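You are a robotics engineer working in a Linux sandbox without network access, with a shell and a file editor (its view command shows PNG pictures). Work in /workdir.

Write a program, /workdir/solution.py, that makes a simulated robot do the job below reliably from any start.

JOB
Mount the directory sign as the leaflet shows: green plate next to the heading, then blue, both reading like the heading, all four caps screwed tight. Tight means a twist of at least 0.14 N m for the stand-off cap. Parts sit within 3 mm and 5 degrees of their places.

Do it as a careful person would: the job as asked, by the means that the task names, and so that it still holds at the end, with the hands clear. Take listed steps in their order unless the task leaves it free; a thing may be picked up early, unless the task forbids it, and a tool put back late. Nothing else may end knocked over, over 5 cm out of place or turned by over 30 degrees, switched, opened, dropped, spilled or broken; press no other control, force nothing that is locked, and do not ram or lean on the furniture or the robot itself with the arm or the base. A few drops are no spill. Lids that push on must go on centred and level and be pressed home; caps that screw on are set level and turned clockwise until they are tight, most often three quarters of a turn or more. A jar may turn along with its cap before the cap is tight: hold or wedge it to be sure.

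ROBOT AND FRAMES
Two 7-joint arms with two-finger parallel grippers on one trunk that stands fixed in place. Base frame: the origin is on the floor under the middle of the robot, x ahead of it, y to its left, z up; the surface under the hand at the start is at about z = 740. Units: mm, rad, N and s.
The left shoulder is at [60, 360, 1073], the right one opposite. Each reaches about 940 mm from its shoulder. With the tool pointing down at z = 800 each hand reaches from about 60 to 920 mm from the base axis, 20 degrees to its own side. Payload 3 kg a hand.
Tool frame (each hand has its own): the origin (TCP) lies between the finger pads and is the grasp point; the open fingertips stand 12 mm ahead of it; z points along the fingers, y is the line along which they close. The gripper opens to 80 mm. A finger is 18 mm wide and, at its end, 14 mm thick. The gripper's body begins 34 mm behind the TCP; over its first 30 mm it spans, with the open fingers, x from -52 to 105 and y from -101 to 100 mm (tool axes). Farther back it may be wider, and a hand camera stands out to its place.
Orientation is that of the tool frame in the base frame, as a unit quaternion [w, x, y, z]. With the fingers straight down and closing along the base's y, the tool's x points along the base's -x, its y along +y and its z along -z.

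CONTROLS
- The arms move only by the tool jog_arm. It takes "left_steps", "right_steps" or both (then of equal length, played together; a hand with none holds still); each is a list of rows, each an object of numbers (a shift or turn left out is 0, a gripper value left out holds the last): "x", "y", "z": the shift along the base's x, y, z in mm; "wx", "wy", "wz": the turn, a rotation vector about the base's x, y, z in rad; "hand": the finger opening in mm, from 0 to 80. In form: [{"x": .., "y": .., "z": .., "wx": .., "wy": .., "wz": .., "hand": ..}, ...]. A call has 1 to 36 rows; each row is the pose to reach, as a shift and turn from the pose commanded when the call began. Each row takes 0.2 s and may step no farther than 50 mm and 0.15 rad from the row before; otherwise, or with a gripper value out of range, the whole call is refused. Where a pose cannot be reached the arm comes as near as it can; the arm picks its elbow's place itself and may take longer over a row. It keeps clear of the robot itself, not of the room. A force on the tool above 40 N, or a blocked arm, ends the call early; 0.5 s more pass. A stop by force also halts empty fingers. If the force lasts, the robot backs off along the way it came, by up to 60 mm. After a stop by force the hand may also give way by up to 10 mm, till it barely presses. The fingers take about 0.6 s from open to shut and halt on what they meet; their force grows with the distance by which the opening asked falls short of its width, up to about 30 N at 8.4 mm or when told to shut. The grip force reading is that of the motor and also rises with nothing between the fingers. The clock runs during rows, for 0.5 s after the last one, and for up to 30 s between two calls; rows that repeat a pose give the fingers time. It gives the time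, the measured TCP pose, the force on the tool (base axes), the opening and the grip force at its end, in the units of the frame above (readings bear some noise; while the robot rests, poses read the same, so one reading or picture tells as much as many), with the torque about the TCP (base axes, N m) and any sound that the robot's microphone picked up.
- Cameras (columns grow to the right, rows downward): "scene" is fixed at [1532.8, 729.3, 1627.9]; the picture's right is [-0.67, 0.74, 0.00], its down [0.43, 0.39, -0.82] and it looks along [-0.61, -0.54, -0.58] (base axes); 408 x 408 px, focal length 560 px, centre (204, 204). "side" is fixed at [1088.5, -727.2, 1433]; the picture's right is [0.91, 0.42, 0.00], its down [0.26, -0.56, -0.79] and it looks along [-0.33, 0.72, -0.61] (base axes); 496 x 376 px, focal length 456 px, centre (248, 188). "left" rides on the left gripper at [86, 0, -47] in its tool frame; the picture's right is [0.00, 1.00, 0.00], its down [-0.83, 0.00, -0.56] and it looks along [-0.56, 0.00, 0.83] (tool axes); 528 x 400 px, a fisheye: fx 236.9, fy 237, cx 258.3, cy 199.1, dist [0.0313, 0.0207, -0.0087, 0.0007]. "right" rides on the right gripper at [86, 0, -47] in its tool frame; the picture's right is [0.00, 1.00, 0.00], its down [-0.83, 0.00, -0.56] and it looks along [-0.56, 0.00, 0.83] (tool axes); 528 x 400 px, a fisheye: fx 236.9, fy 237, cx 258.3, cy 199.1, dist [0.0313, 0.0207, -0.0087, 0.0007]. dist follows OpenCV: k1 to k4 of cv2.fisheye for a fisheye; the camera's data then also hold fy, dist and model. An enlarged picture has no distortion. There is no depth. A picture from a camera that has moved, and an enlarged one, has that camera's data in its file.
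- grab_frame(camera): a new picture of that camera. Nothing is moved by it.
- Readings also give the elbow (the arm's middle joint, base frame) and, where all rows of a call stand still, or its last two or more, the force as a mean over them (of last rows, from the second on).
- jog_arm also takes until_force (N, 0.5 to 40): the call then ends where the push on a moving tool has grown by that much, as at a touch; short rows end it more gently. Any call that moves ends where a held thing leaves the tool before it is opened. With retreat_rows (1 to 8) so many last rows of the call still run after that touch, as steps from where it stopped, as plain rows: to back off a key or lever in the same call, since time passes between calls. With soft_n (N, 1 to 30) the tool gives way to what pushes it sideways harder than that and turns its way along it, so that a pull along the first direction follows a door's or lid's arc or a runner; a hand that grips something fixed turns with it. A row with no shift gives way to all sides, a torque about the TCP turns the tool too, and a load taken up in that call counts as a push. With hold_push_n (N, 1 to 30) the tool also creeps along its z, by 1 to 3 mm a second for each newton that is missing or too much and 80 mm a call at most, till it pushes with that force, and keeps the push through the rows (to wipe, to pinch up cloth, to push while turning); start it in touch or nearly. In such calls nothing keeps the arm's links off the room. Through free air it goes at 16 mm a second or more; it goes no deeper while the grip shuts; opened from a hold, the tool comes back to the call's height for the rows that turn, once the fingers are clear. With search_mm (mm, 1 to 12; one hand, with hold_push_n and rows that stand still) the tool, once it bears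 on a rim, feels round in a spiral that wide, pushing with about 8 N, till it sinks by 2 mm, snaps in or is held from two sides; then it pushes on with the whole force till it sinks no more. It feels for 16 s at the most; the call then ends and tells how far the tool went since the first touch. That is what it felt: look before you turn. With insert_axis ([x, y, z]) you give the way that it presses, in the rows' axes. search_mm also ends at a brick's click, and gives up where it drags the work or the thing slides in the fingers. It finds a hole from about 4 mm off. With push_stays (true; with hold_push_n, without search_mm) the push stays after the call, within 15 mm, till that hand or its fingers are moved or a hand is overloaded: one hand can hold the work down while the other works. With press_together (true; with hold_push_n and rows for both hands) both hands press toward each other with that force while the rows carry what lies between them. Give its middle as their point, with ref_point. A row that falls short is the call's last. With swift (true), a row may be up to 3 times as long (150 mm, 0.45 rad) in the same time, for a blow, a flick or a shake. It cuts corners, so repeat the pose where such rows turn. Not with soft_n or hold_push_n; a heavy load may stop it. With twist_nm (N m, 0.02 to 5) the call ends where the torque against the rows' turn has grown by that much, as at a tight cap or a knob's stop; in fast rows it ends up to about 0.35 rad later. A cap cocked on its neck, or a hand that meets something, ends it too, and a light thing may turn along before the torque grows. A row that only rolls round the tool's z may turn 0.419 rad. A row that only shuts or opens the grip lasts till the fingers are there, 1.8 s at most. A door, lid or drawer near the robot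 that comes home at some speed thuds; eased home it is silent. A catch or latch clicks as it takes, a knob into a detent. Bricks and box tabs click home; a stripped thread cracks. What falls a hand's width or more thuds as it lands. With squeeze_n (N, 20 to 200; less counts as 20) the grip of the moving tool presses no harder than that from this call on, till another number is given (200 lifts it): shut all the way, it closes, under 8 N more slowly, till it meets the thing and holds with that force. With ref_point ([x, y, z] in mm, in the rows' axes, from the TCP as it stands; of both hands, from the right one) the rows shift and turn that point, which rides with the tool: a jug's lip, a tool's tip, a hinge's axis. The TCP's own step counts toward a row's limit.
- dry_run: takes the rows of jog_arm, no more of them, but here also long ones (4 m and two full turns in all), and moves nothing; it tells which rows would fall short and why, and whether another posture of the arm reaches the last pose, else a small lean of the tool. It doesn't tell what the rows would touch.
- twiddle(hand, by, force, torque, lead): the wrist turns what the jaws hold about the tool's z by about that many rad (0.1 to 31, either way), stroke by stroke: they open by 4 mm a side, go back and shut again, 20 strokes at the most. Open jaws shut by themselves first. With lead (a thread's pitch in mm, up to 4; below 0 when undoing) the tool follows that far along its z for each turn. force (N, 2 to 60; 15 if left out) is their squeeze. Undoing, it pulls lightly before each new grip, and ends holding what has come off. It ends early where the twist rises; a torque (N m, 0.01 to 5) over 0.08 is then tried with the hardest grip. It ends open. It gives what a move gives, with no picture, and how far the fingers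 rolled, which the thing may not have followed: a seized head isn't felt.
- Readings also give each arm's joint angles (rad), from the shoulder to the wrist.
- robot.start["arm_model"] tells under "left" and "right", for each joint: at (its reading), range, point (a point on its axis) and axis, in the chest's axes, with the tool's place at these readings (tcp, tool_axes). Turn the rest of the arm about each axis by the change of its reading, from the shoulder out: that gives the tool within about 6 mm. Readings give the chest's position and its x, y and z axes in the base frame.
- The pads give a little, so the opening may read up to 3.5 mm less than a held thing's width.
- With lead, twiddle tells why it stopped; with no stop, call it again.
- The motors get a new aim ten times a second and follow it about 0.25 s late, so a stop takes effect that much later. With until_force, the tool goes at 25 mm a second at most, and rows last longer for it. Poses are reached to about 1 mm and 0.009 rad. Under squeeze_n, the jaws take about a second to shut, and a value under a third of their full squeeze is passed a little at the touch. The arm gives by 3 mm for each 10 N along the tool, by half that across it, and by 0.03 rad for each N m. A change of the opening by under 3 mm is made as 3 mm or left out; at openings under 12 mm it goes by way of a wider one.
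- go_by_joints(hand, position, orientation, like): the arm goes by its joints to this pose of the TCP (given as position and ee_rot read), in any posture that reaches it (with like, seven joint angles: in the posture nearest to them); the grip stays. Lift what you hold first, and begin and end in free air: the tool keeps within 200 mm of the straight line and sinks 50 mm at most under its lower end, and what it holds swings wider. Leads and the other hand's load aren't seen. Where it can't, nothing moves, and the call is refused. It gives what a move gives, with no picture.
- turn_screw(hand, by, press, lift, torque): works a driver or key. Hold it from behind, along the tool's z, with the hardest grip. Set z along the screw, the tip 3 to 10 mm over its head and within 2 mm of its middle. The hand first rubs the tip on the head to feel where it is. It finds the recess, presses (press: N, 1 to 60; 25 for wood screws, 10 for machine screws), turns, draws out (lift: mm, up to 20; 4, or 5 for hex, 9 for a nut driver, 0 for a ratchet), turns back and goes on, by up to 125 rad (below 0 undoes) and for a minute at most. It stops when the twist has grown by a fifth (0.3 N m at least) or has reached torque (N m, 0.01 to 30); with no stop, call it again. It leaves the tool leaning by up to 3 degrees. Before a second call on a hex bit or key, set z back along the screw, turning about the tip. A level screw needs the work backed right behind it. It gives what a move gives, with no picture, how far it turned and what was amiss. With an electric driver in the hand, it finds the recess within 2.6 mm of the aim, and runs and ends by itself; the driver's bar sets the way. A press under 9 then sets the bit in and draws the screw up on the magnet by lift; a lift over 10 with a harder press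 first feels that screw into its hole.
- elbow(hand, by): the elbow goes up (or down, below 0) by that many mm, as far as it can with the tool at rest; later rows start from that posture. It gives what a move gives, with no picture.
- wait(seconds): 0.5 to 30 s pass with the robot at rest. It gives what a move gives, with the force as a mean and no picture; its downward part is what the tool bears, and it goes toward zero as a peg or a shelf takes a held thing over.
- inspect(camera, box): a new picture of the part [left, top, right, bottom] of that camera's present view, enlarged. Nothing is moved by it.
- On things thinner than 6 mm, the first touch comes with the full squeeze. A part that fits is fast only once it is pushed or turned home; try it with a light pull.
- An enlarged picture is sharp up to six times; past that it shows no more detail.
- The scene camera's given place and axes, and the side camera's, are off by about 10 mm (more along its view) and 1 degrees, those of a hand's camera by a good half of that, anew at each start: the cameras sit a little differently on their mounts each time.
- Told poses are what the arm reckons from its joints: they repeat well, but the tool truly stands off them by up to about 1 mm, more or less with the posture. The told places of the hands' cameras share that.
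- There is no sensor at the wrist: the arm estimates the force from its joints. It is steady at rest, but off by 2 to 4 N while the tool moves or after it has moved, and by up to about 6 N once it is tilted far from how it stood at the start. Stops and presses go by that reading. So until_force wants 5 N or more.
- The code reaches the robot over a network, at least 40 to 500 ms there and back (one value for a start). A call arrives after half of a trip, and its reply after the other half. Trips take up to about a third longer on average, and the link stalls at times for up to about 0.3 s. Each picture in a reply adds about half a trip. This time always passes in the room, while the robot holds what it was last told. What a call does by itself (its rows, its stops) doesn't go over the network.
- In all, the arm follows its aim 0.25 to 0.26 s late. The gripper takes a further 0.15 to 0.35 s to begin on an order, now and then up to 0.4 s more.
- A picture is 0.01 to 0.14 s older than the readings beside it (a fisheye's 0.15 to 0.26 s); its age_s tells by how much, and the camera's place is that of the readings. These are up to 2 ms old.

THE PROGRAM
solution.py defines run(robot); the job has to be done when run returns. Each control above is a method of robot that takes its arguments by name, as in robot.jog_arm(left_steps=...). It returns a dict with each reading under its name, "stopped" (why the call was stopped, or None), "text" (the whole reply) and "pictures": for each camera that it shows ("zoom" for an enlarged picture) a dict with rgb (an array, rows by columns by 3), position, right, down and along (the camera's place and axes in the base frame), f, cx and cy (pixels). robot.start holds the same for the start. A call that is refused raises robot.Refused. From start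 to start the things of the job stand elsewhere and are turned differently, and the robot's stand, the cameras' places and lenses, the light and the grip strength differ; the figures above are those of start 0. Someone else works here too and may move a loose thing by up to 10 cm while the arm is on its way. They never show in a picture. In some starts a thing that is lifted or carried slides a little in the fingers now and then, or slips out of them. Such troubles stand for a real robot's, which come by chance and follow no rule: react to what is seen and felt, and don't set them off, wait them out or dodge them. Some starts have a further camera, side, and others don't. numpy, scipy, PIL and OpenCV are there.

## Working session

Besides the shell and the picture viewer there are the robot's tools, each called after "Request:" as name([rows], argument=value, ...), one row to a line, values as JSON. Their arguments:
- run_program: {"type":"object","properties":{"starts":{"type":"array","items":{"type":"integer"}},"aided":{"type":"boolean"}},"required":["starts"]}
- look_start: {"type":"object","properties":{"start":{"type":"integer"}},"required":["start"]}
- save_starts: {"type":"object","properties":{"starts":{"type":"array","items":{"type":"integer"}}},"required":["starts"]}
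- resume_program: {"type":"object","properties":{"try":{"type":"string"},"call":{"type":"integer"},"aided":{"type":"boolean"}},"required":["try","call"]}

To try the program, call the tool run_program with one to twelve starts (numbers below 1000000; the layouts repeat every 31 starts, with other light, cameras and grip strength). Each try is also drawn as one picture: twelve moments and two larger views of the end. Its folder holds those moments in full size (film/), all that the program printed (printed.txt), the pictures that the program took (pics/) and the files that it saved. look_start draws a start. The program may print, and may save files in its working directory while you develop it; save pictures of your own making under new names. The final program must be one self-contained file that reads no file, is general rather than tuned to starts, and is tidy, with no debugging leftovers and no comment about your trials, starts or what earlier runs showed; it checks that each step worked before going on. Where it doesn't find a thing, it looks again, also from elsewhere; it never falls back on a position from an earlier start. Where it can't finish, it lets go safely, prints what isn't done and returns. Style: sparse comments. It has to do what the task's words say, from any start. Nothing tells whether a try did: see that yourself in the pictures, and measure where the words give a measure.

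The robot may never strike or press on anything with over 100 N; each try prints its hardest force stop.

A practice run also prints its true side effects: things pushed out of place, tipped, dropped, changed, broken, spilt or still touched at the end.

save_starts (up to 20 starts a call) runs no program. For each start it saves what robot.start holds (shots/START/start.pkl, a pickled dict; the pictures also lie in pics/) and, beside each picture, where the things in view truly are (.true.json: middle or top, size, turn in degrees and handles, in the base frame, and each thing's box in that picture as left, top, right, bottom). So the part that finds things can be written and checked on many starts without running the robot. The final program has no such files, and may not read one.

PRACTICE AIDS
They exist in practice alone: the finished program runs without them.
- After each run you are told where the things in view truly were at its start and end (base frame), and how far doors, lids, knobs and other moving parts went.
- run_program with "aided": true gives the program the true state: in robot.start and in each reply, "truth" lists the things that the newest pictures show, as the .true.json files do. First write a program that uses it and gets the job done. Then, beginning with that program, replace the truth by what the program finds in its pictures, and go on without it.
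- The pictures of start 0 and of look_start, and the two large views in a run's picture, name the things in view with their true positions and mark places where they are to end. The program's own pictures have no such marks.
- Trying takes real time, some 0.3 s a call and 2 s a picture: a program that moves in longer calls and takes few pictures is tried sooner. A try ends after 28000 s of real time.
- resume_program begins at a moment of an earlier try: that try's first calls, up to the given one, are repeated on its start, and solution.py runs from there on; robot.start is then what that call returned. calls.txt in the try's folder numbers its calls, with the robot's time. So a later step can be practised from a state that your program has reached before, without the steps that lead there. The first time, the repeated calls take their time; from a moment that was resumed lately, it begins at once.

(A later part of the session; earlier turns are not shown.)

```bash
cd /workdir && cat src/p3_survey.py src/p4_close.py
```

```text
# ---------------------------------------------------------------- finding things on the table

CELL = 3.0
CHART = np.stack(np.broadcast_arrays(*np.ix_(np.arange(260, 1080, CELL), np.arange(-640, 640, CELL)), 0), -1)


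class Chart:
    """Views redrawn as seen from straight above at a height, in colours relative to the table's."""

    def __init__(self, views, z):
        self.points = CHART + np.multiply.outer(z, Z)
        self.layers = []
        for view in views:
            seen = cv2.erode(view.sees(self.points).astype(np.uint8), np.ones((5, 5))) > 0
            weight = seen * unit(view.eye - self.points)[..., 2] ** 4
            colour = view.colours(self.points) + 2
            self.layers.append((weight, colour / table_colour(colour[seen])))
        self.cover = sum(weight for weight, _ in self.layers)
        self.edges = [self.mean(lambda colour: edge_field(100 * colour, 1.2)[..., i]) for i in (0, 1)]

    def mean(self, feature):
        total = sum(weight * feature(colour) for weight, colour in self.layers)
        return (total / (self.cover + 0.01)).astype(np.float32)

    def search(self, lines, mask, inside, outside, yaws, count, allowed=lambda yaw: 1):
        """The best places (score, x, y, yaw) for a shape with edges on the lines and the mask only inside."""
        best, best_yaw = np.full(mask.shape, -np.inf), np.zeros(mask.shape)
        half = int(np.linalg.norm(np.vstack([lines[:, :3], inside, outside]), axis=1).max() / CELL) + 2

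        def gather(image, points, weights):
            kernel = np.zeros((2 * half + 1,) * 2, np.float32)
            np.add.at(kernel, tuple(np.rint(points[:, :2] / CELL).astype(int).T + half), weights / len(points))
            return cv2.filter2D(image, -1, kernel, borderType=cv2.BORDER_CONSTANT)

        for yaw in yaws:
            R = turn(yaw * Z).T
            doubled = 2 * (heading(lines[:, 3:].T) + yaw)
            score = (gather(self.edges[0], lines[:, :3] @ R, np.cos(doubled))
                     - gather(self.edges[1], lines[:, :3] @ R, np.sin(doubled))
                     + gather(mask, inside @ R, 1.0) - gather(mask, outside @ R, 0.7)) * allowed(yaw)
            best_yaw[score > best] = yaw
            best = np.maximum(best, score)
        return [(best[at], *self.points[at][:2], best_yaw[at]) for at in peaks(best, count, 100)]

    def rectangles(self, half, mask, count=1):
        inside = grid(*(np.linspace(8 - h, h - 8, 14) for h in half), [0])
        return self.search(border(half), mask, inside, border(half + 10)[:, :3], np.radians(range(0, 180, 2)), count)


def table_colour(colours):
    tint, middle = np.log(colours[:, ::2] / colours[:, 1:2]), np.zeros(2)
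    for _ in range(8):
        distance = np.linalg.norm(tint - middle, axis=1)
        near = distance <= max(0.15, np.quantile(distance, 0.05))
        middle = np.median(tint[near], 0)
    return np.median(colours[near], 0)


def tints(colour):
    return np.log(colour[..., 0] / colour[..., 1]), np.log(colour[..., 2] / colour[..., 1]), colour.mean(-1)


def is_board(colour):
    red, blue, light = tints(colour)
    return (red > 0.1) & (blue < -1.35 * red) & (blue > -0.9) & (light > 0.95)


def is_panel(colour):
    red, blue, _ = tints(colour)
    return (red > 0.08) & (blue < -0.04) & ~is_board(colour)


def is_paper(colour):
    red, blue, light = tints(colour)
    return (light > 1.1) & (np.abs(red - 0.05) < 0.15) & (np.abs(blue + 0.1) < 0.22)


def is_plate(colour, name):
    red, blue, _ = tints(colour)
    return (red < -0.15) & (blue < 0) if name == "green" else (red < 0) & (blue > 0.2)


def peaks(score, count, spacing):
    score, found = score.astype(np.float32), []
    for _ in range(count):
        found.append(np.unravel_index(score.argmax(), score.shape))
        cv2.circle(score, (int(found[-1][1]), int(found[-1][0])), int(spacing / CELL), -9, -1)
    return found


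def border(half):
    ring = np.array([[1, 1, 0], [-1, 1, 0], [-1, -1, 0], [1, -1, 0], [1, 1, 0]]) * np.r_[half, 0]
    return np.vstack([segment(a, b, int(np.linalg.norm(b - a) / 4)) for a, b in zip(ring, ring[1:])])


def fit_flat(views, frame, outline, reaches):
    """Refines the place and turn of something that lies flat; outline takes a frame and the eye."""
    x, share = fit_edges(views, lambda x, view: outline(nudged(frame, x), view.eye), np.zeros(6),
                         [10, 10, 0, 0, 0, 0.05], reaches)
    return nudged(frame, x), share


def slab_outline(half, thickness):
    return lambda top, eye: rim_outline(shifted(top, -thickness / 2 * Z), np.r_[half, thickness / 2], eye, 40)


def find_panel(views, before):
    """The panel's frame lies in the middle of its face, with y toward the heading."""
    chart = Chart(views, PANEL_TOP - 3)
    mask = chart.mean(lambda colour: is_panel(colour) | is_plate(colour, "green") | is_plate(colour, "blue"))
    score, x, y, yaw = chart.rectangles(PANEL_HALF, mask)[0]
    if score < 0.9:
        raise Miss("the panel is not to be seen")
    outline = slab_outline(PANEL_HALF, PANEL_TOP - TABLE)
    panel, _ = fit_flat(views, flat_frame(x, y, yaw, PANEL_TOP), outline, (6, 4, 3, 2))
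    choices = [panel, compose(panel, flat_frame(0, 0, np.pi, 0))]
    if before is not None:
        return max(choices, key=lambda choice: choice[1][:, 0] @ before[1][:, 0])
    lettering = [max(heading_contrast(view, choice) for view in views) for choice in choices]
    if max(lettering) < 1.5 * min(lettering):
        raise Miss("the panel's heading is not to be seen")
    return choices[np.argmax(lettering)]


def heading_contrast(view, panel):
    points = to_world(panel, grid(np.arange(-60, 61, 2), np.arange(66, 87, 2), [0]))
    return np.ptp(np.quantile(view.colours(points)[:, 1], [0.1, 0.9])) * view.sees(points).all()


def find_boards(views):
    chart = Chart(views, BOARD_TOP)
    mask = chart.mean(lambda colour: is_board(colour) | is_plate(colour, "green") | is_plate(colour, "blue"))
    outline = slab_outline(BOARD_HALF, BOARD_TOP - TABLE)
    return [fit_flat(views, flat_frame(x, y, yaw, BOARD_TOP), outline, (5, 3, 2))[0]
            for score, x, y, yaw in chart.rectangles(BOARD_HALF, mask, 2) if score > 0.7]


def leaflet_outline(leaflet, _):
    """The leaflet's frame lies in the middle of its lower edge, with x pointing out of its face."""
    low, high = (to_world(leaflet, [[x, -LEAFLET_HALF, z], [x, LEAFLET_HALF, z]])
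                 for x, z in ((0, 0), (-LEAFLET_LEAN, LEAFLET_HEIGHT)))
    return np.vstack([segment(*low, 50), segment(*high, 20), segment(low[0], high[0], 30), segment(low[1], high[1], 30)])


def find_leaflet(views, panel):
    chart = Chart(views, TABLE + 1)
    along = np.linspace(8 - LEAFLET_HALF, LEAFLET_HALF - 8, 50)
    outside = np.vstack([grid([9, 16], along, [0]), grid(np.linspace(-12, 0, 10), [-235, -222, 222, 235], [0])])

    def faces_panel(yaw):
        offset = (panel[0] - chart.points) @ turn(yaw * Z)
        return (np.abs(offset[..., 0] - 270) < 180) & (np.abs(offset[..., 1]) < 250)

    places = chart.search(segment(-LEAFLET_HALF * Y, LEAFLET_HALF * Y, 100), chart.mean(is_paper),
                          grid([-12, -6], along, [0]), outside, np.radians(range(0, 360, 3)), 4, faces_panel)
    guesses = [compose(flat_frame(x, y, yaw, TABLE + 1), flat_frame(0, slide, 0, 0))
               for _, x, y, yaw in places for slide in range(-120, 121, 6)]
    guess = max(guesses, key=lambda frame: sum(support(v, leaflet_outline(frame, v.eye), 2.5)[0][0] for v in views))
    leaflet, share = fit_flat(views, guess, leaflet_outline, (8, 6, 4, 3, 2))
    if share < 0.25:
        raise Miss("the leaflet is not to be seen")
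    return leaflet


def find_plate(views, name):
    """A plate's frame, on the rack or wherever it has fallen; it may be half a turn off."""
    best = 0.55, None
    for z in RAIL_TOP + 3, TABLE + 5, BARREL_TOP, STUD_TOP + 3:
        chart = Chart(views, z)
        score, x, y, yaw = chart.rectangles(PLATE_HALF[:2], chart.mean(lambda colour: is_plate(colour, name)))[0]
        plate = flat_frame(x, y, yaw, z)
        for spread, reaches in ([4, 4, 8, 0, 0.1, 0.03], (8, 6, 4)), ([3, 3, 4, 0.005, 0.05, 0.02], (6, 4, 3, 2)):
            plate, share = fit_plate(views, plate, spread, reaches)
        if score > 0.6 and share > best[0]:
            best = share, plate
        if best[0] > 0.8:
            break
    if best[1] is None:
        raise Miss(f"the {name} plate is not to be seen")
    return best[1]


def fit_plate(views, plate, spread, reaches):
    x, share = fit_edges(views, lambda x, view: plate_outline(nudged(plate, x), view.eye), np.zeros(6), spread, reaches)
    return nudged(plate, x), share


def turn_to_read(views, plate, name):
    """Turns a plate's frame so that x runs in its reading direction, as its arrow tells."""
    u, v = np.meshgrid(np.arange(44.0, 104), np.arange(-21.0, 22), indexing="ij")
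    arrow = (u > 60) & (np.abs(v) < np.where(u < 74, 5, 89 - u))
    arrow = cv2.GaussianBlur(arrow.astype(np.float32), (0, 0), 1.5)[5:-5, 3:-3]
    match = {1: 0, -1: 0}
    for side in match:
        points = to_world(plate, np.dstack([side * u, v, np.full_like(u, PLATE_HALF[2])]))
        for view in views:
            if view.sees(points).all():
                red = view.colours(points)[..., 0]
                ink = red - red[:, [1, 2, -3, -2]].mean(1, keepdims=True)
                match[side] = max(match[side], cv2.matchTemplate(ink, arrow, cv2.TM_CCOEFF_NORMED).max())
    side = max(match, key=match.get)
    if match[side] < max(0.8, match[-side] + 0.08):
        raise Miss(f"the {name} plate's arrow is not to be seen")
    return compose(plate, flat_frame(0, 0, np.pi * (side != ARROW_SIDE[name]), 0))


def find_blobs(views, floor, likelihood):
    """Spots that differ from their surroundings, the clearest and likeliest first."""
    chart = Chart(views, cv2.blur(floor(CHART), (5, 5)) + 8)

    def oddness(colour):
        image = np.clip(110 * colour, 0, 255).astype(np.uint8)
        odd = np.minimum(np.linalg.norm(image - cv2.medianBlur(image, 17).astype(np.float32), axis=2), 70)
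        odd = cv2.dilate(cv2.erode(odd, np.ones((2, 2)), anchor=(0, 0)), np.ones((2, 2)), anchor=(1, 1))
        return cv2.GaussianBlur(odd, (0, 0), 1.7)

    odd = chart.mean(oddness)
    rods = [cv2.line(np.zeros((17, 17), np.uint8), *(tuple(int(round(8 + end * v)) for v in level(angle)[:2])
                                                    for end in (-8, 8)), 1) for angle in np.arange(12) * np.pi / 12]
    streaks = np.max([cv2.morphologyEx(odd, cv2.MORPH_OPEN, rod) for rod in rods], 0)
    score = (odd - streaks) * likelihood(chart.points)
    summits = score * (score == cv2.dilate(score, np.ones((5, 5))))
    return [chart.points[at] for at in peaks(summits, 40, 18) if summits[at] > 2]


# ---------------------------------------------------------------- measuring from close by

FINE = (10, 7, 5, 4, 3)


def match(view, outline):
    total, count = support(view, outline, 1.5)
    return total[0] / max(count, 20)


def best_shift(view, outline, radius, axes=(X, Y)):
    """The shift within a plane at which the outline agrees best with the picture, and how well."""
    scale = view.scale(outline[:, :3].mean(0))
    step = max(0.7, 1.5 / scale, radius / 15)
    shifts = grid(*[np.arange(-radius, radius + 0.1, step)] * 2) @ np.array(axes)
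    total, count = support(view, outline, round(max(0.45 * step * scale, 1)), shifts)
    return shifts[total.argmax()], total.max() / max(count, 20)


def fit_part(view, part, spread, axes=np.eye(3)):
    def varied(x):
        return Part(part.kind, part.centre + axes @ x[:3], turn(axes @ x[3:]) @ part.axis)

    return varied(fit_edges([view], lambda x, _: part_outline(varied(x), view.eye), np.zeros(6), spread, FINE)[0])


def best_part(view, guesses, radius, spread, doubt=lambda part: 0, axes=np.eye(3), plane=(X, Y)):
    """The fit that explains most of the picture's edges, if it explains them well."""
    def evidence(part):
        total, count = support(view, part_outline(part, view.eye), 1.5)
        return total[0] - 0.35 * count - doubt(part)

    found = []
    for guess in guesses:
        shift, score = best_shift(view, part_outline(guess, view.eye), radius, plane)
        found.append((score, Part(guess.kind, guess.centre + shift, guess.axis)))
    part = max((fit_part(view, part, spread, axes) for _, part in sorted(found, key=lambda f: -f[0])[:8]), key=evidence)
    return part if match(view, part_outline(part, view.eye)) > 0.6 else None


def find_part(view, spot, kinds, floor):
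    """The barrel or cap that stands, leans or lies near a spot; floor gives the heights under points."""
    ring = np.array([level(angle) for angle in np.radians(range(0, 360, 15))])

    def lowest_floor(part):
        end = part.centre - np.sign(part.axis[2]) * part.axis * part.kind.height / 2
        return floor(end - part.kind.radius * unit(Z - part.axis * part.axis[2] + 1e-6))

    def leans(part):
        return abs(part.tilt - np.rint(part.tilt / (np.pi / 2)) * np.pi / 2) > 0.15

    def unsupported(part):
        under = floor(part.centre + np.vstack([ring, 0.3 * ring]) * (part.kind.radius + 3))
        gap = np.abs(part.centre[2] - part.half_height - under).min()
        return np.clip(gap - 2.5, 0, 8) + 8 * (leans(part) and under.max() <= lowest_floor(part))

    guesses = []
    for kind in kinds:
        axes = [Z, *unit(Z + 0.4 * ring[::3]), *(ring[:12] if kind is BARREL else [-Z, *ring[::2]])]
        for axis in axes:
            guess = Part(kind, spot, axis)
            guesses.append(Part(kind, at_height(spot, floor(spot) + guess.half_height), axis))
    part = best_part(view, guesses, 14, [3, 3, 4, 0.2, 0.2, 0.2], unsupported)
    if part is None:
        return None
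    if part.kind is BARREL and part.axis[2] < 0:
        part.axis = -part.axis
    spread = [1, 1, 0, 0.03, 0.03, 0.03]
    if leans(part):
        heights = np.array([lowest_floor(part)])
    else:
        quarters = np.rint(part.tilt / (np.pi / 2))
        part.axis = unit(at_height(part.axis, 0)) if quarters == 1 else (1 - quarters) * Z
        heights, spread[3:] = floor(part.centre + 6 * ring), (0, 0, 0.05 * (quarters == 1))
    height = heights[np.abs(heights + part.half_height - part.centre[2]).argmin()] + part.half_height
    part.centre = view.eye + (part.centre - view.eye) * (height - view.eye[2]) / (part.centre[2] - view.eye[2])
    return fit_part(view, part, spread)


def find_held(view, expected):
    """The part between the fingers, which may have slid or turned there."""
    axes = view.tool[1]
    guesses = [Part(expected.kind, expected.centre, turn(angle * axes[:, 1]) @ expected.axis)
               for angle in (0, -0.15, 0.15, -0.3, 0.3, -0.5, 0.5)]
    part = best_part(view, guesses, 9, [2, 0.5, 2, 0.01, 0.15, 0.01], axes=axes, plane=axes.T[::2])
    if part is None:
        raise Miss(f"the {expected.kind.name} is not to be seen between the fingers")
    return part


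def find_stud(view, tip, floor):
    shift, _ = best_shift(view, stud_outline(tip, floor, view.eye), 12)
    x, _ = fit_edges([view], lambda x, _: stud_outline(tip + x, floor, view.eye), shift, [1, 1, 0], FINE)
    if match(view, stud_outline(tip + x, floor, view.eye)) < 0.5:
        raise Miss("the stud is not where it was")
    return tip + x


def measure_plate(view, plate, spread, reaches):
    plate, share = fit_plate([view], plate, spread, reaches)
    if share < 0.55:
        raise Miss("the plate is not where it should be")
    return plate


def panel_outline(panel, floors, eye):
    tips = to_world(panel, STUDS) + (STUD_TOP - PANEL_TOP) * Z
    return np.vstack([rule_outline(panel)] + [stud_outline(tip, floor, eye) for tip, floor in zip(tips, floors)])


def fit_mount(far, near, panel):
    """How a camera sits on its mount, from views of the bare panel with the hand turned different ways."""
    def placed(x, view):
        view.correct(x[:6])
        return nudged(panel, x[6:])

    def outline(x, view):
        return panel_outline(placed(x, view), [PANEL_TOP] * 4, view.eye)

    def errors(y):
        off = [(view.pixels(to_world(placed(y * spread, view), STUDS)) - q) * w[:, None] for view, q, w in marks]
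        return np.r_[y, np.ravel(off)]

    spread = np.array([6, 6, 14, 0.012, 0.012, 0.012, 8, 8, 0.5, 0, 0, 0.03])
    rim = slab_outline(PANEL_HALF, PANEL_TOP - TABLE)
    x, _ = fit_edges(far, lambda x, view: rim(placed(x, view), view.eye), np.zeros(12), spread, (8, 6, 4, 3, 2, 2))
    marks = []
    for view in far + near:
        shift, score = best_shift(view, outline(x, view), 18) if view in near else (0, 0.5)
        points = to_world(placed(x, view), STUDS) + shift
        marks.append((view, view.pixels(points), view.sees(points) * max(score, 0) / view.scale(points.mean(0)) ** 0.5))
    x = least_squares(errors, x / np.maximum(spread, 1e-9), loss="soft_l1").x * spread
    x, share = fit_edges(near, outline, x, spread, (10, 8, 6, 5, 4, 3, 3))
    if share < 0.5:
        raise Miss("the panel's studs are not to be seen clearly")
    return x[:6], nudged(panel, x[6:] * [1, 1, 0, 1, 1, 1])
```

```bash
cd /workdir && cat src/p5_world.py src/p6_arm.py
```

```text
# ---------------------------------------------------------------- what is known of the table

DIRECTIONS = unit(np.delete(grid(*[(-1, 0, 1)] * 3), 13, 0))
SLAB_WEIGHT = 5


def hull(frame, points):
    """Planes round some points; the greatest distance from a plane is at most that from their hull."""
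    faces = DIRECTIONS @ frame[1].T
    return np.c_[faces, -(to_world(frame, points) @ faces.T).max(0)]


def cylinder_hull(centre, axis, radius, height):
    rims = [radius * level(a) + z * Z for a in np.arange(8) * np.pi / 4 for z in (-height / 2, height / 2)]
    return hull((centre, turn(swing(Z, axis))), rims)


def slab(top, half, thickness):
    return shifted(top, -thickness / 2 * Z), np.r_[half, thickness / 2]


class Obstacles:
    """Gives the room left round spheres. Slabs may be passed closely, so room to them counts several times."""

    def __init__(self, slabs, hulls):
        self.planes = np.array([hull(frame, corners(half)) for frame, half in slabs] + hulls, np.float32)
        self.planes = self.planes.reshape(-1, len(DIRECTIONS), 4)
        self.weights = np.array([SLAB_WEIGHT] * len(slabs) + [1] * len(hulls))

    def distances(self, points):
        return (self.planes @ np.c_[points, np.ones(len(points))].T.astype(np.float32)).max(1)

    def room(self, spheres):
        to_table = SLAB_WEIGHT * (spheres[:, 2] - spheres[:, 3] - TABLE)
        return np.vstack([to_table, (self.distances(spheres[:, :3]) - spheres[:, 3]) * self.weights[:, None]]).min()


class World:
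    def __init__(self):
        self.panel = self.leaflet = self.rack = None
        self.leaflet_margin = 25
        self.boards, self.parts = [], []
        self.plates = {}
        self.mounted = []
        self.filled = {BARREL: set(), CAP: set()}
        self.tight = set()
        self.lost_at, self.empty_spots = None, []

    def stud(self, index, z=STUD_TOP):
        return at_height(to_world(self.panel, STUDS[index]), z)

    def stud_floor(self, index):
        if list(PLATE_ROW)[index // 2] in self.mounted:
            return PLATE_TOP
        return BARREL_TOP if index in self.filled[BARREL] else PANEL_TOP

    def plate_seat(self, name):
        return compose(self.panel, flat_frame(0, PLATE_ROW[name], 0, BARREL_TOP + PLATE_HALF[2] - PANEL_TOP))

    def leaflet_face(self):
        middle = np.array([-LEAFLET_LEAN, 0, LEAFLET_HEIGHT]) / 2
        frame = compose(self.leaflet, (middle, turn(swing(Z, unit(middle)))))
        return frame, np.array([1, LEAFLET_HALF + 8, np.linalg.norm(middle)])

    def sides(self):
        """How far the work's own space reaches to the right and to the left."""
        edges = [to_world(board, corners(np.r_[BOARD_HALF, 0]))[:, 1] for board in self.boards]
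        edges = np.concatenate([*edges, self.panel[0][1] + np.array([-390, 390])])
        return edges.min() - 190, edges.max() + 190

    def posts(self):
        """Each stud with what sits on it, as an upright cylinder: centre, radius and height."""
        sizes = [(CAP.radius, 43) if index in self.filled[BARREL] else (STUD_RADIUS, 33) for index in range(4)]
        return [(self.stud(index, PANEL_TOP + height / 2), radius, height) for index, (radius, height) in enumerate(sizes)]

    def slabs(self, skip=None):
        slabs = [slab(board, BOARD_HALF, BOARD_TOP - TABLE) for board in self.boards]
        if self.rack is not None:
            slabs += [slab(compose(self.rack, flat_frame(side * RAIL_SPAN, 0, 0, RAIL_TOP - BOARD_TOP)), RAIL_HALF, 12)
                      for side in (-1, 1)]
        if self.panel is not None and skip != "panel":
            slabs.append(slab(self.panel, PANEL_HALF, PANEL_TOP - TABLE))
            slabs += [(self.plate_seat(name), PLATE_HALF) for name in self.mounted]
        return slabs + [(frame, PLATE_HALF) for name, frame in self.plates.items() if name != skip]

    def obstacles(self, skip=None):
        """All but skip, which is a part, a stud's index, a plate's name or the panel."""
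        hulls = [cylinder_hull(p.centre, p.axis, p.kind.radius, p.kind.height) for p in self.parts if p is not skip]
        if self.panel is not None and skip != "panel":
            hulls += [cylinder_hull(centre, Z, radius, height)
                      for index, (centre, radius, height) in enumerate(self.posts()) if index != skip]
        if self.boards:
            hulls += [hull((0 * Z, np.eye(3)), grid((250, 1200), (y, 2 * y), (TABLE, TABLE + 270))) for y in self.sides()]
        if self.leaflet is not None:
            face, _ = self.leaflet_face()
            side = [[0, 0, 0], [-LEAFLET_LEAN, 0, LEAFLET_HEIGHT], [-LEAFLET_DEPTH, 0, 0]]
            points = to_world(self.leaflet, np.vstack([side + sign * LEAFLET_HALF * Y for sign in (-1, 1)]))
            hulls.append(hull(face, to_local(face, points)) - [0, 0, 0, self.leaflet_margin])
        return Obstacles(self.slabs(skip), hulls)

    def floor(self, points):
        height = np.full(np.shape(points)[:-1], TABLE)
        for frame, half in self.slabs():
            over = np.all(np.abs(to_local(frame, points)[..., :2]) < half[:2], -1)
            height = np.where(over, np.maximum(height, frame[0][2] + half[2]), height)
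        return height

    def likelihood(self, points):
        """How likely it is that a blob there is a loose barrel or cap."""
        def within(frame, half, margin):
            return np.all(np.abs(to_local(frame, points)[..., :2]) < half[:2] + margin, -1)

        def near(spot, radius):
            return apart(points.T, spot).T < radius

        middle = np.mean([board[0] for board in self.boards] + [self.panel[0]], 0)
        right, left = self.sides()
        doubt = [(points[..., 1] < right + 30) | (points[..., 1] > left - 30),
                 within(shifted(self.leaflet, -200 * self.leaflet[1][:, 0]), np.array([200, LEAFLET_HALF]), 4),
                 0.7 * ~within((middle, np.eye(3)), np.array([360, 480]), 0), 0.6 * within(self.panel, PANEL_HALF, 0),
                 0.85 * within(compose(self.panel, flat_frame(0, 76, 0, 0)), np.array([75, 14]), 0)]
        doubt += [0.9 * within(frame, PLATE_HALF, 8) for frame in self.plates.values()]
        doubt += [0.8 * within(self.plate_seat(name), PLATE_HALF, 0) for name in self.mounted]
        if self.rack is not None:
            beyond = (points[..., 1] - self.rack[0][1]) * np.sign(self.rack[0][1] - self.panel[0][1]) > 0
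            doubt.append(0.8 * (beyond | within(self.rack, BOARD_HALF, 6)))
        doubt += [near(self.stud(index), 9) for index in range(4)]
        doubt += [0.55 * near(corner, 17) for frame, half in self.slabs()
                  for corner in to_world(frame, corners(half * [1, 1, 0] - [4, 4, 0]))[::2]]
        likelihood = 1 - np.max(doubt, 0)
        for spot in self.empty_spots:
            likelihood *= 1 - 0.6 * near(spot, 14)
        if self.lost_at is not None:
            likelihood *= 1 + 3 * np.exp(-(apart(points.T, self.lost_at).T / 110) ** 2)
        return likelihood

    def free_spots(self):
        """Level places with room round them, on or between the boards."""
        middle = np.mean([board[0] for board in self.boards] or [self.panel[0]], 0)
        spots = at_height(middle, 0) + grid(np.arange(-160, 161, 20), np.arange(-400, 401, 20), [0])
        ring = np.array([24 * level(angle) for angle in np.arange(12) * np.pi / 6])
        spots[:, 2] = self.floor(spots)
        spots = spots[(self.floor(spots[:, None] + ring) == spots[:, 2:]).all(1) & (spots[:, 2] < RAIL_TOP)]
        obstacles = self.obstacles()
        return spots[obstacles.distances(spots + 10 * Z)[obstacles.weights == 1].min(0) > 38]


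# ---------------------------------------------------------------- the arms

UPPER_ARM, FOREARM, ELBOW_OFFSET, WRIST_OFFSET, WRIST_HEIGHT = 326.6, 392.8, 82.5, 88.0, 207.0
WRIST_REACH, UPRIGHT_REACH = 716.0, 790.0
SPIN_MIDDLE, SPIN_RANGE = 0.785, 2.862
HIGH = 1075.0
WAY_HEIGHTS = (805, 830, 870, 920, 990, HIGH)
SQUEEZE = 34
PLAY = 11
YAWS = np.radians(range(-180, 180, 15))


def tool_axes(yaw):
    """Fingers down; at yaw 0 the camera is on the robot's side of them."""
    return turn(yaw * Z) @ np.diag([-1.0, 1.0, -1.0])


def hand_spheres(opening):
    finger = np.vstack([grid((-7, 0, 7), (3, 7, 12), (10, 2, -6), [3]), grid((-5, 5), (9, 14), [-18], [7]),
                        [[0, 18, -28, 13]]]) + [0, opening / 2, 0, 0]
    return np.vstack([finger, finger * [1, -1, 1, 1],
                      grid((-22, 22), range(-92, 93, 23), (-44, -68, -92), [13]),
                      grid((-42, 55, 78, 100), (-8, 8), (-44, -66), [13]),
                      grid([0], [0], (-130, -170, -210, -250), [56])])


def placed_spheres(frame, spheres):
    return np.c_[to_world(frame, spheres[:, :3]), spheres[:, 3]]


class Link:
    """The robot and its latest readings."""

    def __init__(self, robot):
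        self.robot, self.state = robot, robot.start

    def call(self, control, **arguments):
        try:
            reply = getattr(self.robot, control)(**arguments)
        except self.robot.Refused as refusal:
            raise Miss(f"{control} was refused: {refusal}") from refusal
        if "left_position" in reply:
            self.state = reply
        return reply


class Arm:
    def __init__(self, link, world, name):
        self.link, self.world, self.name = link, world, name
        self.side = 1 if name == "left" else -1
        self.shoulder = np.add(link.state["chest position"], link.state["arm_model"][name]["point"][0])
        self.sample_picture = link.state["pictures"][name]
        self.lens = relative(self.pose, told_frame(self.sample_picture))
        self.mount, self.calibrated = np.zeros(6), False
        self.load, self.width = None, 0.0
        self.aim = self.pose

    def reading(self, key):
        return np.array(self.link.state[f"{self.name}_{key}"], float)

    @property
    def pose(self):
        return self.reading("position"), Rotation.from_quat(np.roll(self.reading("ee_rot"), -1)).as_matrix()

    @property
    def opening(self):
        return float(self.reading("opening"))

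    # Geometry

    def coordinates(self, pose):
        """Position, lean and a yaw that is counted on from the middle of the last joint's range."""
        lean = swing(-Z, pose[1][:, 2])
        yaw = heading(-(turn(-lean) @ pose[1])[:, 0])
        middle = self.middle_yaw(pose[0])
        return np.r_[pose[0], lean[:2], middle + wrap(yaw - middle)]

    def middle_yaw(self, point):
        return heading(point - self.shoulder) - self.side * SPIN_MIDDLE

    def posture(self, pose):
        """With the elbow up: the wrist's distance from the shoulder, the last joint's slack, the arm as spheres."""
        z = pose[1][:, 2]
        flange = pose[0] - WRIST_HEIGHT * z
        forearm = unit(unit(flange - self.shoulder) - 0.6 * Z)
        for _ in range(4):
            out = unit(forearm - z * (forearm @ z))
            wrist = flange - WRIST_OFFSET * out
            span = np.linalg.norm(wrist - self.shoulder)
            along = (wrist - self.shoulder) / span
            up = unit(Z - along * along[2])
            run = min((UPPER_ARM ** 2 - FOREARM ** 2 + span ** 2) / (2 * span), UPPER_ARM)
            rise = np.sqrt(UPPER_ARM ** 2 - run ** 2)
            slope = np.arctan2(rise, span - run) + np.arcsin(ELBOW_OFFSET / FOREARM)
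            forearm = along * np.cos(slope) - up * np.sin(slope)
        spin = np.arctan2(np.cross(out, pose[1][:, 0]) @ z, -out @ pose[1][:, 0])
        slack = SPIN_RANGE - max(abs(wrap(spin + self.side * SPIN_MIDDLE)),
                                 abs(self.coordinates(pose)[5] - self.middle_yaw(pose[0])))
        if forearm @ z > 0.988 or out @ along < 0.3:
            slack = -1
        across = np.cross(z, out)
        spheres = [[*(wrist - back * forearm + aside * across), radius] for back, aside, radius in
                   [(320, 0, 65), (240, 0, 65), (160, 0, 65), (80, 0, 62), (0, 0, 60),
                    (0, 80, 54), (0, -80, 54), (100, 70, 46), (100, -70, 46)]]
        return span, slack, np.array(spheres), self.shoulder + run * along + rise * up

    def load_spheres(self):
        if self.load is None:
            return np.zeros((0, 4))
        if isinstance(self.load, Part):
            return np.array([[*self.load.centre, 13]])
        return placed_spheres(self.load[1], grid(np.linspace(-123, 123, 15), (-25, 0, 25), [0], [4]))

    def cost(self, pose, opening, obstacles):
        """0 for an easy pose, more for a cramped one, infinite for one that is out of reach or touches something."""
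        span, slack, links, _ = self.posture(pose)
        if span > WRIST_REACH or slack < 0.25:
            return np.inf
        room = obstacles.room(np.vstack([placed_spheres(pose, hand_spheres(opening)), links]))
        strain = 25 * max(0.6 - slack, 0) + 0.05 * max(span - 670, 0) + 0.7 * max(span - 707, 0)
        return max(10 - room, 0) + strain if room > 2 else np.inf

    def path(self, poses):
        frames = []
        stops = [self.coordinates(pose) for pose in poses]
        pace = 33 if self.load is None else 20
        for a, b in zip(stops, stops[1:]):
            count = int(max(np.linalg.norm((b - a)[:3]) / pace, np.linalg.norm((b - a)[3:]) / 0.115) + 0.95)
            frames += [(c[:3], turn([*c[3:5], 0]) @ tool_axes(c[5])) for c in np.linspace(a, b, count + 1)[1:]]
        return frames or [poses[-1]]

    def route(self, goal, opening):
        """The lowest free way to the goal: up, if need be out from the leaflet, across and down."""
        obstacles = self.world.obstacles()
        hand = np.vstack([hand_spheres(opening), self.load_spheres()])

        def margins(pose):
            span, slack, links, _ = self.posture(pose)
            room = obstacles.room(np.vstack([placed_spheres(pose, hand), links]))
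            return np.array([room, WRIST_REACH + 1 - span, 20 * (slack - 0.2)])

        start = self.pose
        least = np.minimum([10, 0, 0], np.minimum(margins(start), margins(goal)) - 1)
        out = 0 * X if self.world.leaflet is None else self.world.leaflet[1][:, 0]
        top = max(start[0][2], goal[0][2])
        ways = grid(WAY_HEIGHTS[self.load is None:], (0, 50, 110), (0, 1)) if out.any() else [(HIGH, 0, 1)]
        for height, stand_off, over in sorted(ways, key=lambda way: way[0] + 0.5 * way[1] + way[2]):
            ends = [(at_height(p, max(height, top if over else p[2])), R) for p, R in (start, goal)]
            between = [shifted(end, out * max(stand_off + 60 - (end[0] - self.world.leaflet[0]) @ out, 0))
                       for end in ends] if stand_off else []
            frames = self.path([start, ends[0], *between, ends[1], goal])
            if all((margins(frame) >= least).all() for frame in frames):
                return frames
        raise Unreachable(f"the {self.name} arm has no free way")

    # Moving

    def jog(self, steps, opening=None, closed_rows=0, **options):
        """Runs rows of shift and turn; gives whether the call was stopped."""
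        rows = [dict(zip(("x", "y", "z", "wx", "wy", "wz"), map(float, step))) for step in steps]
        if opening is not None:
            rows[closed_rows:] = [dict(row, hand=float(opening)) for row in rows[closed_rows:]]
        stopped = self.link.call("jog_arm", **{f"{self.name}_steps": rows}, **options)["stopped"]
        # Rows count from the commanded pose, round which the measured one scatters.
        aim = stepped(self.aim, steps[-1])
        share = 1 if stopped or mismatch(aim, self.pose) > 2.5 else 0.25
        self.aim = stepped(aim, share * step_between(aim, self.pose))
        if self.load is not None and (self.opening < self.width - 4 or "left the tool" in (stopped or "")):
            self.load, self.world.lost_at = None, self.pose[0]
            raise Miss("what was held has slipped out")
        return bool(stopped)

    def follow(self, frames, opening=None):
        """Ends with rows that stand still, so that the next picture is one of the arm at rest."""
        for first in range(0, len(frames), 24):
            steps = [step_between(self.aim, frame) for frame in frames[first:first + 24]]
            if self.jog(steps + 2 * steps[-1:], opening):
                raise Miss(f"the {self.name} arm was stopped on its way")

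    def glide(self, goal, pace=20, **options):
        """Goes straight; gives whether the call was stopped."""
        step = step_between(self.aim, goal)
        count = int(max(np.linalg.norm(step[:3]) / pace, np.linalg.norm(step[3:]) / 0.1)) + 1
        return self.jog(np.linspace(0 * step, step, min(count, 36) + 1)[1:], **options)

    def travel(self, goal, opening=None):
        self.follow(self.route(goal, max(self.opening, opening or 0)), opening)
        if np.linalg.norm(self.reading("elbow") - self.posture(self.pose)[3]) > 70:
            self.link.call("elbow", hand=self.name, by=200)
        if mismatch(self.pose, goal) > 8:
            raise Miss(f"the {self.name} arm fell short of its goal")

    def lower(self, goal):
        """Goes gently to the goal or to a touch; gives how far it stayed short."""
        self.glide(goal, pace=5, until_force=7)
        return np.linalg.norm(goal[0] - self.pose[0])

    def rise(self, by=40):
        self.glide(shifted(self.aim, by * Z))

    def park(self):
        home = np.array([420, self.side * 450, HIGH + 15]), tool_axes(0)
        if np.linalg.norm(home[0] - self.pose[0]) > 10:
            self.travel(home)

    def grip(self, width):
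        self.jog([np.zeros(6)], 0, squeeze_n=SQUEEZE)
        self.width = self.opening
        if not width - 3.5 < self.width < width + 2.5:
            self.release(width + 12)
            raise Miss("the fingers did not close on the thing as expected")

    def release(self, opening):
        self.load = None
        self.jog([np.zeros(6)], opening)

    def roll(self, angle, sink=0.0, **options):
        """Turns the tool about its own axis, clockwise from above if the angle is positive; gives how far it went."""
        before = self.coordinates(self.pose)[5]
        step = np.r_[-sink * Z, angle * self.pose[1][:, 2]]
        self.jog(np.linspace(0 * step, step, int(abs(angle) / 0.4) + 2)[1:], **options)
        return before - self.coordinates(self.pose)[5]

    def overrun(self):
        """Turns clockwise on what is gripped and lets go on the move; gives the mean twist that the fingers met."""
        def twist_after(angle):
            self.roll(angle)
            return -self.reading("torque") @ self.pose[1][:, 2]

        gripping = [twist_after(0.075) for _ in range(7)]
        self.jog(np.outer(np.linspace(0.075, 0.7, 9), np.r_[0 * Z, self.pose[1][:, 2]]), self.width + PLAY, 4)
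        self.roll(-0.6)
        return np.mean(gripping) - np.mean([twist_after(-0.075) for _ in range(7)])

    # Looking

    def camera(self, pose):
        return Camera(self.sample_picture, compose(pose, self.lens), pose, self.opening, self.mount)

    def has_in_view(self, pose, point):
        camera = self.camera(pose)
        camera.blockers = [self.world.leaflet_face()]
        return camera.sees(point + 14 * DIRECTIONS, 30).all() and abs(camera.pixels(point)[0] - camera.middle[0]) < 150

    def frame(self):
        picture = self.link.call("grab_frame", camera=self.name)["pictures"][self.name]
        return View(picture, self.pose, self.opening, self.mount)

    def zoom(self, points, margin):
        camera = self.camera(self.pose)
        q = camera.pixels((np.reshape(points, (-1, 1, 3)) + margin * DIRECTIONS).reshape(-1, 3))
        half = np.clip(np.ptp(q, axis=0).max() / 2, 44, 150)
        middle = np.clip((q.min(0) + q.max(0)) / 2, half, camera.size - half)
        box = [int(v) for v in np.r_[middle - half, middle + half]]
        picture = self.link.call("inspect", camera=self.name, box=box)["pictures"]["zoom"]
        return View(picture, self.pose, self.opening, self.mount)
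```

```bash
cd /workdir && cat src/p7_plan.py
```

```text
# ---------------------------------------------------------------- planning

GRIP_HEIGHT = 15.3
PITCHES = (0, 0.2, -0.2, -0.35, 0.4, 0.6, 0.7, 0.77)
PANEL_GYRATION = 21000.0


@dataclass
class Grasp:
    arm: Arm
    pose: tuple
    width: float
    cost: float


def backed_off(pose, distance):
    """The pose drawn upward within the plane between the fingers."""
    across = pose[1][:, 1]
    return shifted(pose, distance * unit(Z - across * across[2]))


def approach_cost(arm, pose, opening, obstacles):
    worst = 0
    for distance in (0, 15, 45):
        worst = max(worst, arm.cost(backed_off(pose, distance), opening, obstacles))
        if worst == np.inf:
            return worst
    return worst + 0.5 * abs(arm.coordinates(pose)[5] - arm.coordinates(arm.pose)[5])


def part_grasps(arm, part, pitches):
    """The ways to take a part, best first. At pitch 0 a standing part is taken along its axis."""
    if apart(part.centre, arm.shoulder) > UPRIGHT_REACH + 110:
        return []
    kind, obstacles = part.kind, arm.world.obstacles(part)
    if abs(part.axis[2]) > 0.7:
        up, lift = part.axis * np.sign(part.axis[2]), GRIP_HEIGHT - kind.height / 2
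        holds = [(turn(swing(Z, up)) @ tool_axes(yaw), 2 * kind.radius) for yaw in YAWS]
    else:
        up, lift = Z, GRIP_HEIGHT - kind.radius
        holds = [(tool_axes(heading(part.axis) + k * np.pi / 2), (2 * kind.radius, kind.height)[k % 2]) for k in range(4)]
    grasps = []
    for (axes, width), pitch in product(holds, pitches):
        pose = (part.centre + (lift + 2.2 * abs(pitch) ** 0.5) * up - 3.5 * np.sin(pitch) * axes[:, 0],
                axes @ turn(pitch * Y))
        cost = approach_cost(arm, pose, width + PLAY, obstacles) + 6 * abs(pitch) + 15 * abs(axes[2, 1])
        grasps.append(Grasp(arm, pose, width, cost))
    return sorted((grasp for grasp in grasps if grasp.cost < np.inf), key=lambda grasp: grasp.cost)


def landing(held):
    """How a held part is set down as upright as the hand allows: its tilt, and the tool's pose over the spot."""
    kind, hand, options = held.kind, hand_spheres(2 * held.kind.radius + PLAY), []
    for axis in (held.axis, -held.axis) if kind is BARREL else (held.axis,):
        righting = swing(tool_axes(0) @ axis, Z)
        for share in np.linspace(0, 1, int(np.linalg.norm(righting) / 0.04) + 2):
            axes = turn(share * righting) @ tool_axes(0)
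            part = Part(kind, axes @ held.centre, axes @ axis)
            origin = (part.half_height + 1.5) * Z - part.centre
            if (hand[:, :3] @ axes[2] - hand[:, 3]).min() + origin[2] > 1:
                options.append((part.tilt, (origin, axes)))
    if not options:
        raise Miss(f"the {kind.name} sits too deep between the fingers")
    best = min(options, key=lambda option: option[0])
    stands_up = best[0] < np.arctan2(kind.radius, kind.height / 2) - 0.14
    return best if stands_up else min(options, key=lambda option: abs(option[0] - np.pi / 2))


def set_down_pose(arm, held, takers, near):
    """A pose that sets the held part on a free spot from which one of the takers can lift it upright."""
    _, inner = landing(held)
    kind, obstacles, found = held.kind, arm.world.obstacles(), []

    def detour(spot):
        return apart(spot, near) + 150 * (spot[2] > BOARD_TOP)

    for spot in sorted(arm.world.free_spots(), key=detour):
        nearby = [taker for taker in takers if apart(spot, taker.shoulder) < UPRIGHT_REACH - 25]
        if not nearby or apart(spot, arm.shoulder) > UPRIGHT_REACH:
            continue
        poses = [compose((spot, turn(yaw * Z)), inner) for yaw in YAWS]
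        costs = [approach_cost(arm, pose, 2 * kind.radius + PLAY, obstacles) for pose in poses]
        if min(costs) < np.inf:
            again = [grasp.cost for taker in nearby
                     for grasp in part_grasps(taker, Part(kind, spot + kind.height / 2 * Z, Z), [0])[:6]]
            if len(again) >= 6:
                found.append((min(costs) + np.mean(again) + 0.03 * detour(spot), poses[np.argmin(costs)]))
        if len(found) == 8:
            break
    return min(found, key=lambda option: option[0])[1] if found else None


def turning_range(arm, index):
    """The longest run of yaws through which the hand is free to turn over a stud."""
    world = arm.world
    point, obstacles = world.stud(index, world.stud_floor(index) + GRIP_HEIGHT), world.obstacles(index)
    if apart(point, arm.shoulder) > UPRIGHT_REACH:
        return []
    yaws = arm.middle_yaw(point) + np.linspace(-2.25, 2.25, 19)
    runs = groupby(yaws, lambda yaw: arm.cost((point, tool_axes(yaw)), 2 * CAP.radius + PLAY, obstacles) < 8)
    return max((list(run) for free, run in runs if free), key=len, default=[])


def stud_workers(arms, index):
    return [arm for arm in arms if len(turning_range(arm, index)) > 5]


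def plate_grasp(arms, name):
    """The best way to take a plate across its width that also brings it to its seat."""
    world, grasps = arms[0].world, []
    obstacles, width = world.obstacles(name), 2 * PLATE_HALF[1]
    for arm, end, offset, lift in product(arms, (0, np.pi), (22, 34, 46), (0, 6, 11.7)):
        inner = compose(flat_frame(0, 0, end, lift), (-offset * X, tool_axes(0)))
        pose = compose(world.plates[name], inner)
        cost = approach_cost(arm, pose, width + 16, obstacles) + 0.1 * offset + 2 * lift
        if cost < np.inf:
            cost += approach_cost(arm, compose(world.plate_seat(name), inner), width + 7, obstacles)
        grasps.append(Grasp(arm, pose, width, cost))
    best = min(grasps, key=lambda grasp: grasp.cost)
    return best if best.cost < np.inf else None


def within_reach(arms):
    return (all(stud_workers(arms, index) for index in range(4) if index not in arms[0].world.tight)
            and all(plate_grasp(arms, name) for name in arms[0].world.plates))


def dragged(panel, index, shift):
    """The panel's frames while it trails behind one of its studs."""
    frames, steps = [], int(np.linalg.norm(shift) / 10)
    for _ in range(steps):
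        stud = to_world(panel, STUDS[index])
        lever = panel[0] - stud
        spin = turn(-np.cross(lever, shift / steps) / (lever @ lever + PANEL_GYRATION))
        panel = stud + shift / steps + spin @ lever, spin @ panel[1]
        frames.append(panel)
    return frames


def plan_drag(arms):
    """A short pull at a stud that brings the panel within reach: arm, stud, the tool's pose and the shift."""
    world = arms[0].world
    obstacles, rim = world.obstacles("panel"), border(PANEL_HALF)[:, :3] - 13 * Z
    plate_arm = min(arms, key=lambda arm: sum(apart(plate[0], arm.shoulder) for plate in world.plates.values()))
    part_arm = min(arms, key=lambda arm: sum(apart(part.centre, arm.shoulder) for part in world.parts))

    def awkwardness(panel):
        studs = to_world(panel, STUDS)
        reach = {arm: apart(studs.T, arm.shoulder) - UPRIGHT_REACH for arm in arms}
        seats = (studs[::2] + studs[1::2]) / 2
        over = np.r_[np.minimum(*reach.values()) + 15, 75 - to_local(world.leaflet, studs)[:, 0],
                     (apart(seats.T, plate_arm.shoulder) - UPRIGHT_REACH + 15) * bool(world.plates)]
        return 3 * np.maximum(over, 0).sum() + 10 * (reach[part_arm] > -8).sum()

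    options, before = [], obstacles.distances(to_world(world.panel, rim)).min(1)
    for index, angle in product(set(range(4)) - world.filled[CAP], YAWS):
        for step, panel in enumerate(dragged(world.panel, index, 140.1 * level(angle)), 1):
            if (obstacles.distances(to_world(panel, rim)).min(1) < np.minimum(before - 1, 6 + step)).any():
                break
            if step > 1:
                options.append((awkwardness(panel) + step, index, 10 * step * level(angle)))
    for cost, index, shift in sorted(options, key=lambda option: option[0]):
        start, free = world.stud(index, max(STUD_TOP - 8, world.stud_floor(index) + 14)), world.obstacles(index)
        costs = {(arm, yaw): sum(approach_cost(arm, (start + k * shift, tool_axes(yaw)), 18, free) for k in (0, 1))
                 + 6 * abs(np.cos(yaw - heading(shift))) for arm in arms for yaw in YAWS
                 if apart(start, arm.shoulder) < UPRIGHT_REACH}
        if min(costs.values(), default=np.inf) < np.inf and cost < awkwardness(world.panel) + 10:
            arm, yaw = min(costs, key=costs.get)
            return arm, index, (start, tool_axes(yaw)), shift
    raise Miss("the panel cannot be drawn within reach")


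def lookouts(arm, point, height):
    """Poses at a height from which the hand's camera sees a point, with their costs."""
    obstacles, homeward = arm.world.obstacles(), unit(at_height(arm.shoulder - point, 0))
    for back, out in sorted(product((0, 40, 80, 120, 160), (0, 50, 100)), key=sum):
        place = at_height(point, height) + back * homeward + out * arm.world.leaflet[1][:, 0]
        if apart(place, arm.shoulder) < UPRIGHT_REACH - 10:
            poses = [(place, tool_axes(yaw)) for yaw in arm.middle_yaw(place) + np.linspace(-2.2, 2.2, 17)]
            costs = [approach_cost(arm, pose, arm.opening, obstacles) + 0.05 * (back + out) for pose in poses]
            found = [(cost, pose) for cost, pose in zip(costs, poses) if cost < 18 and arm.has_in_view(pose, point)]
            if len(found) > 2:
                return found
    return []
```

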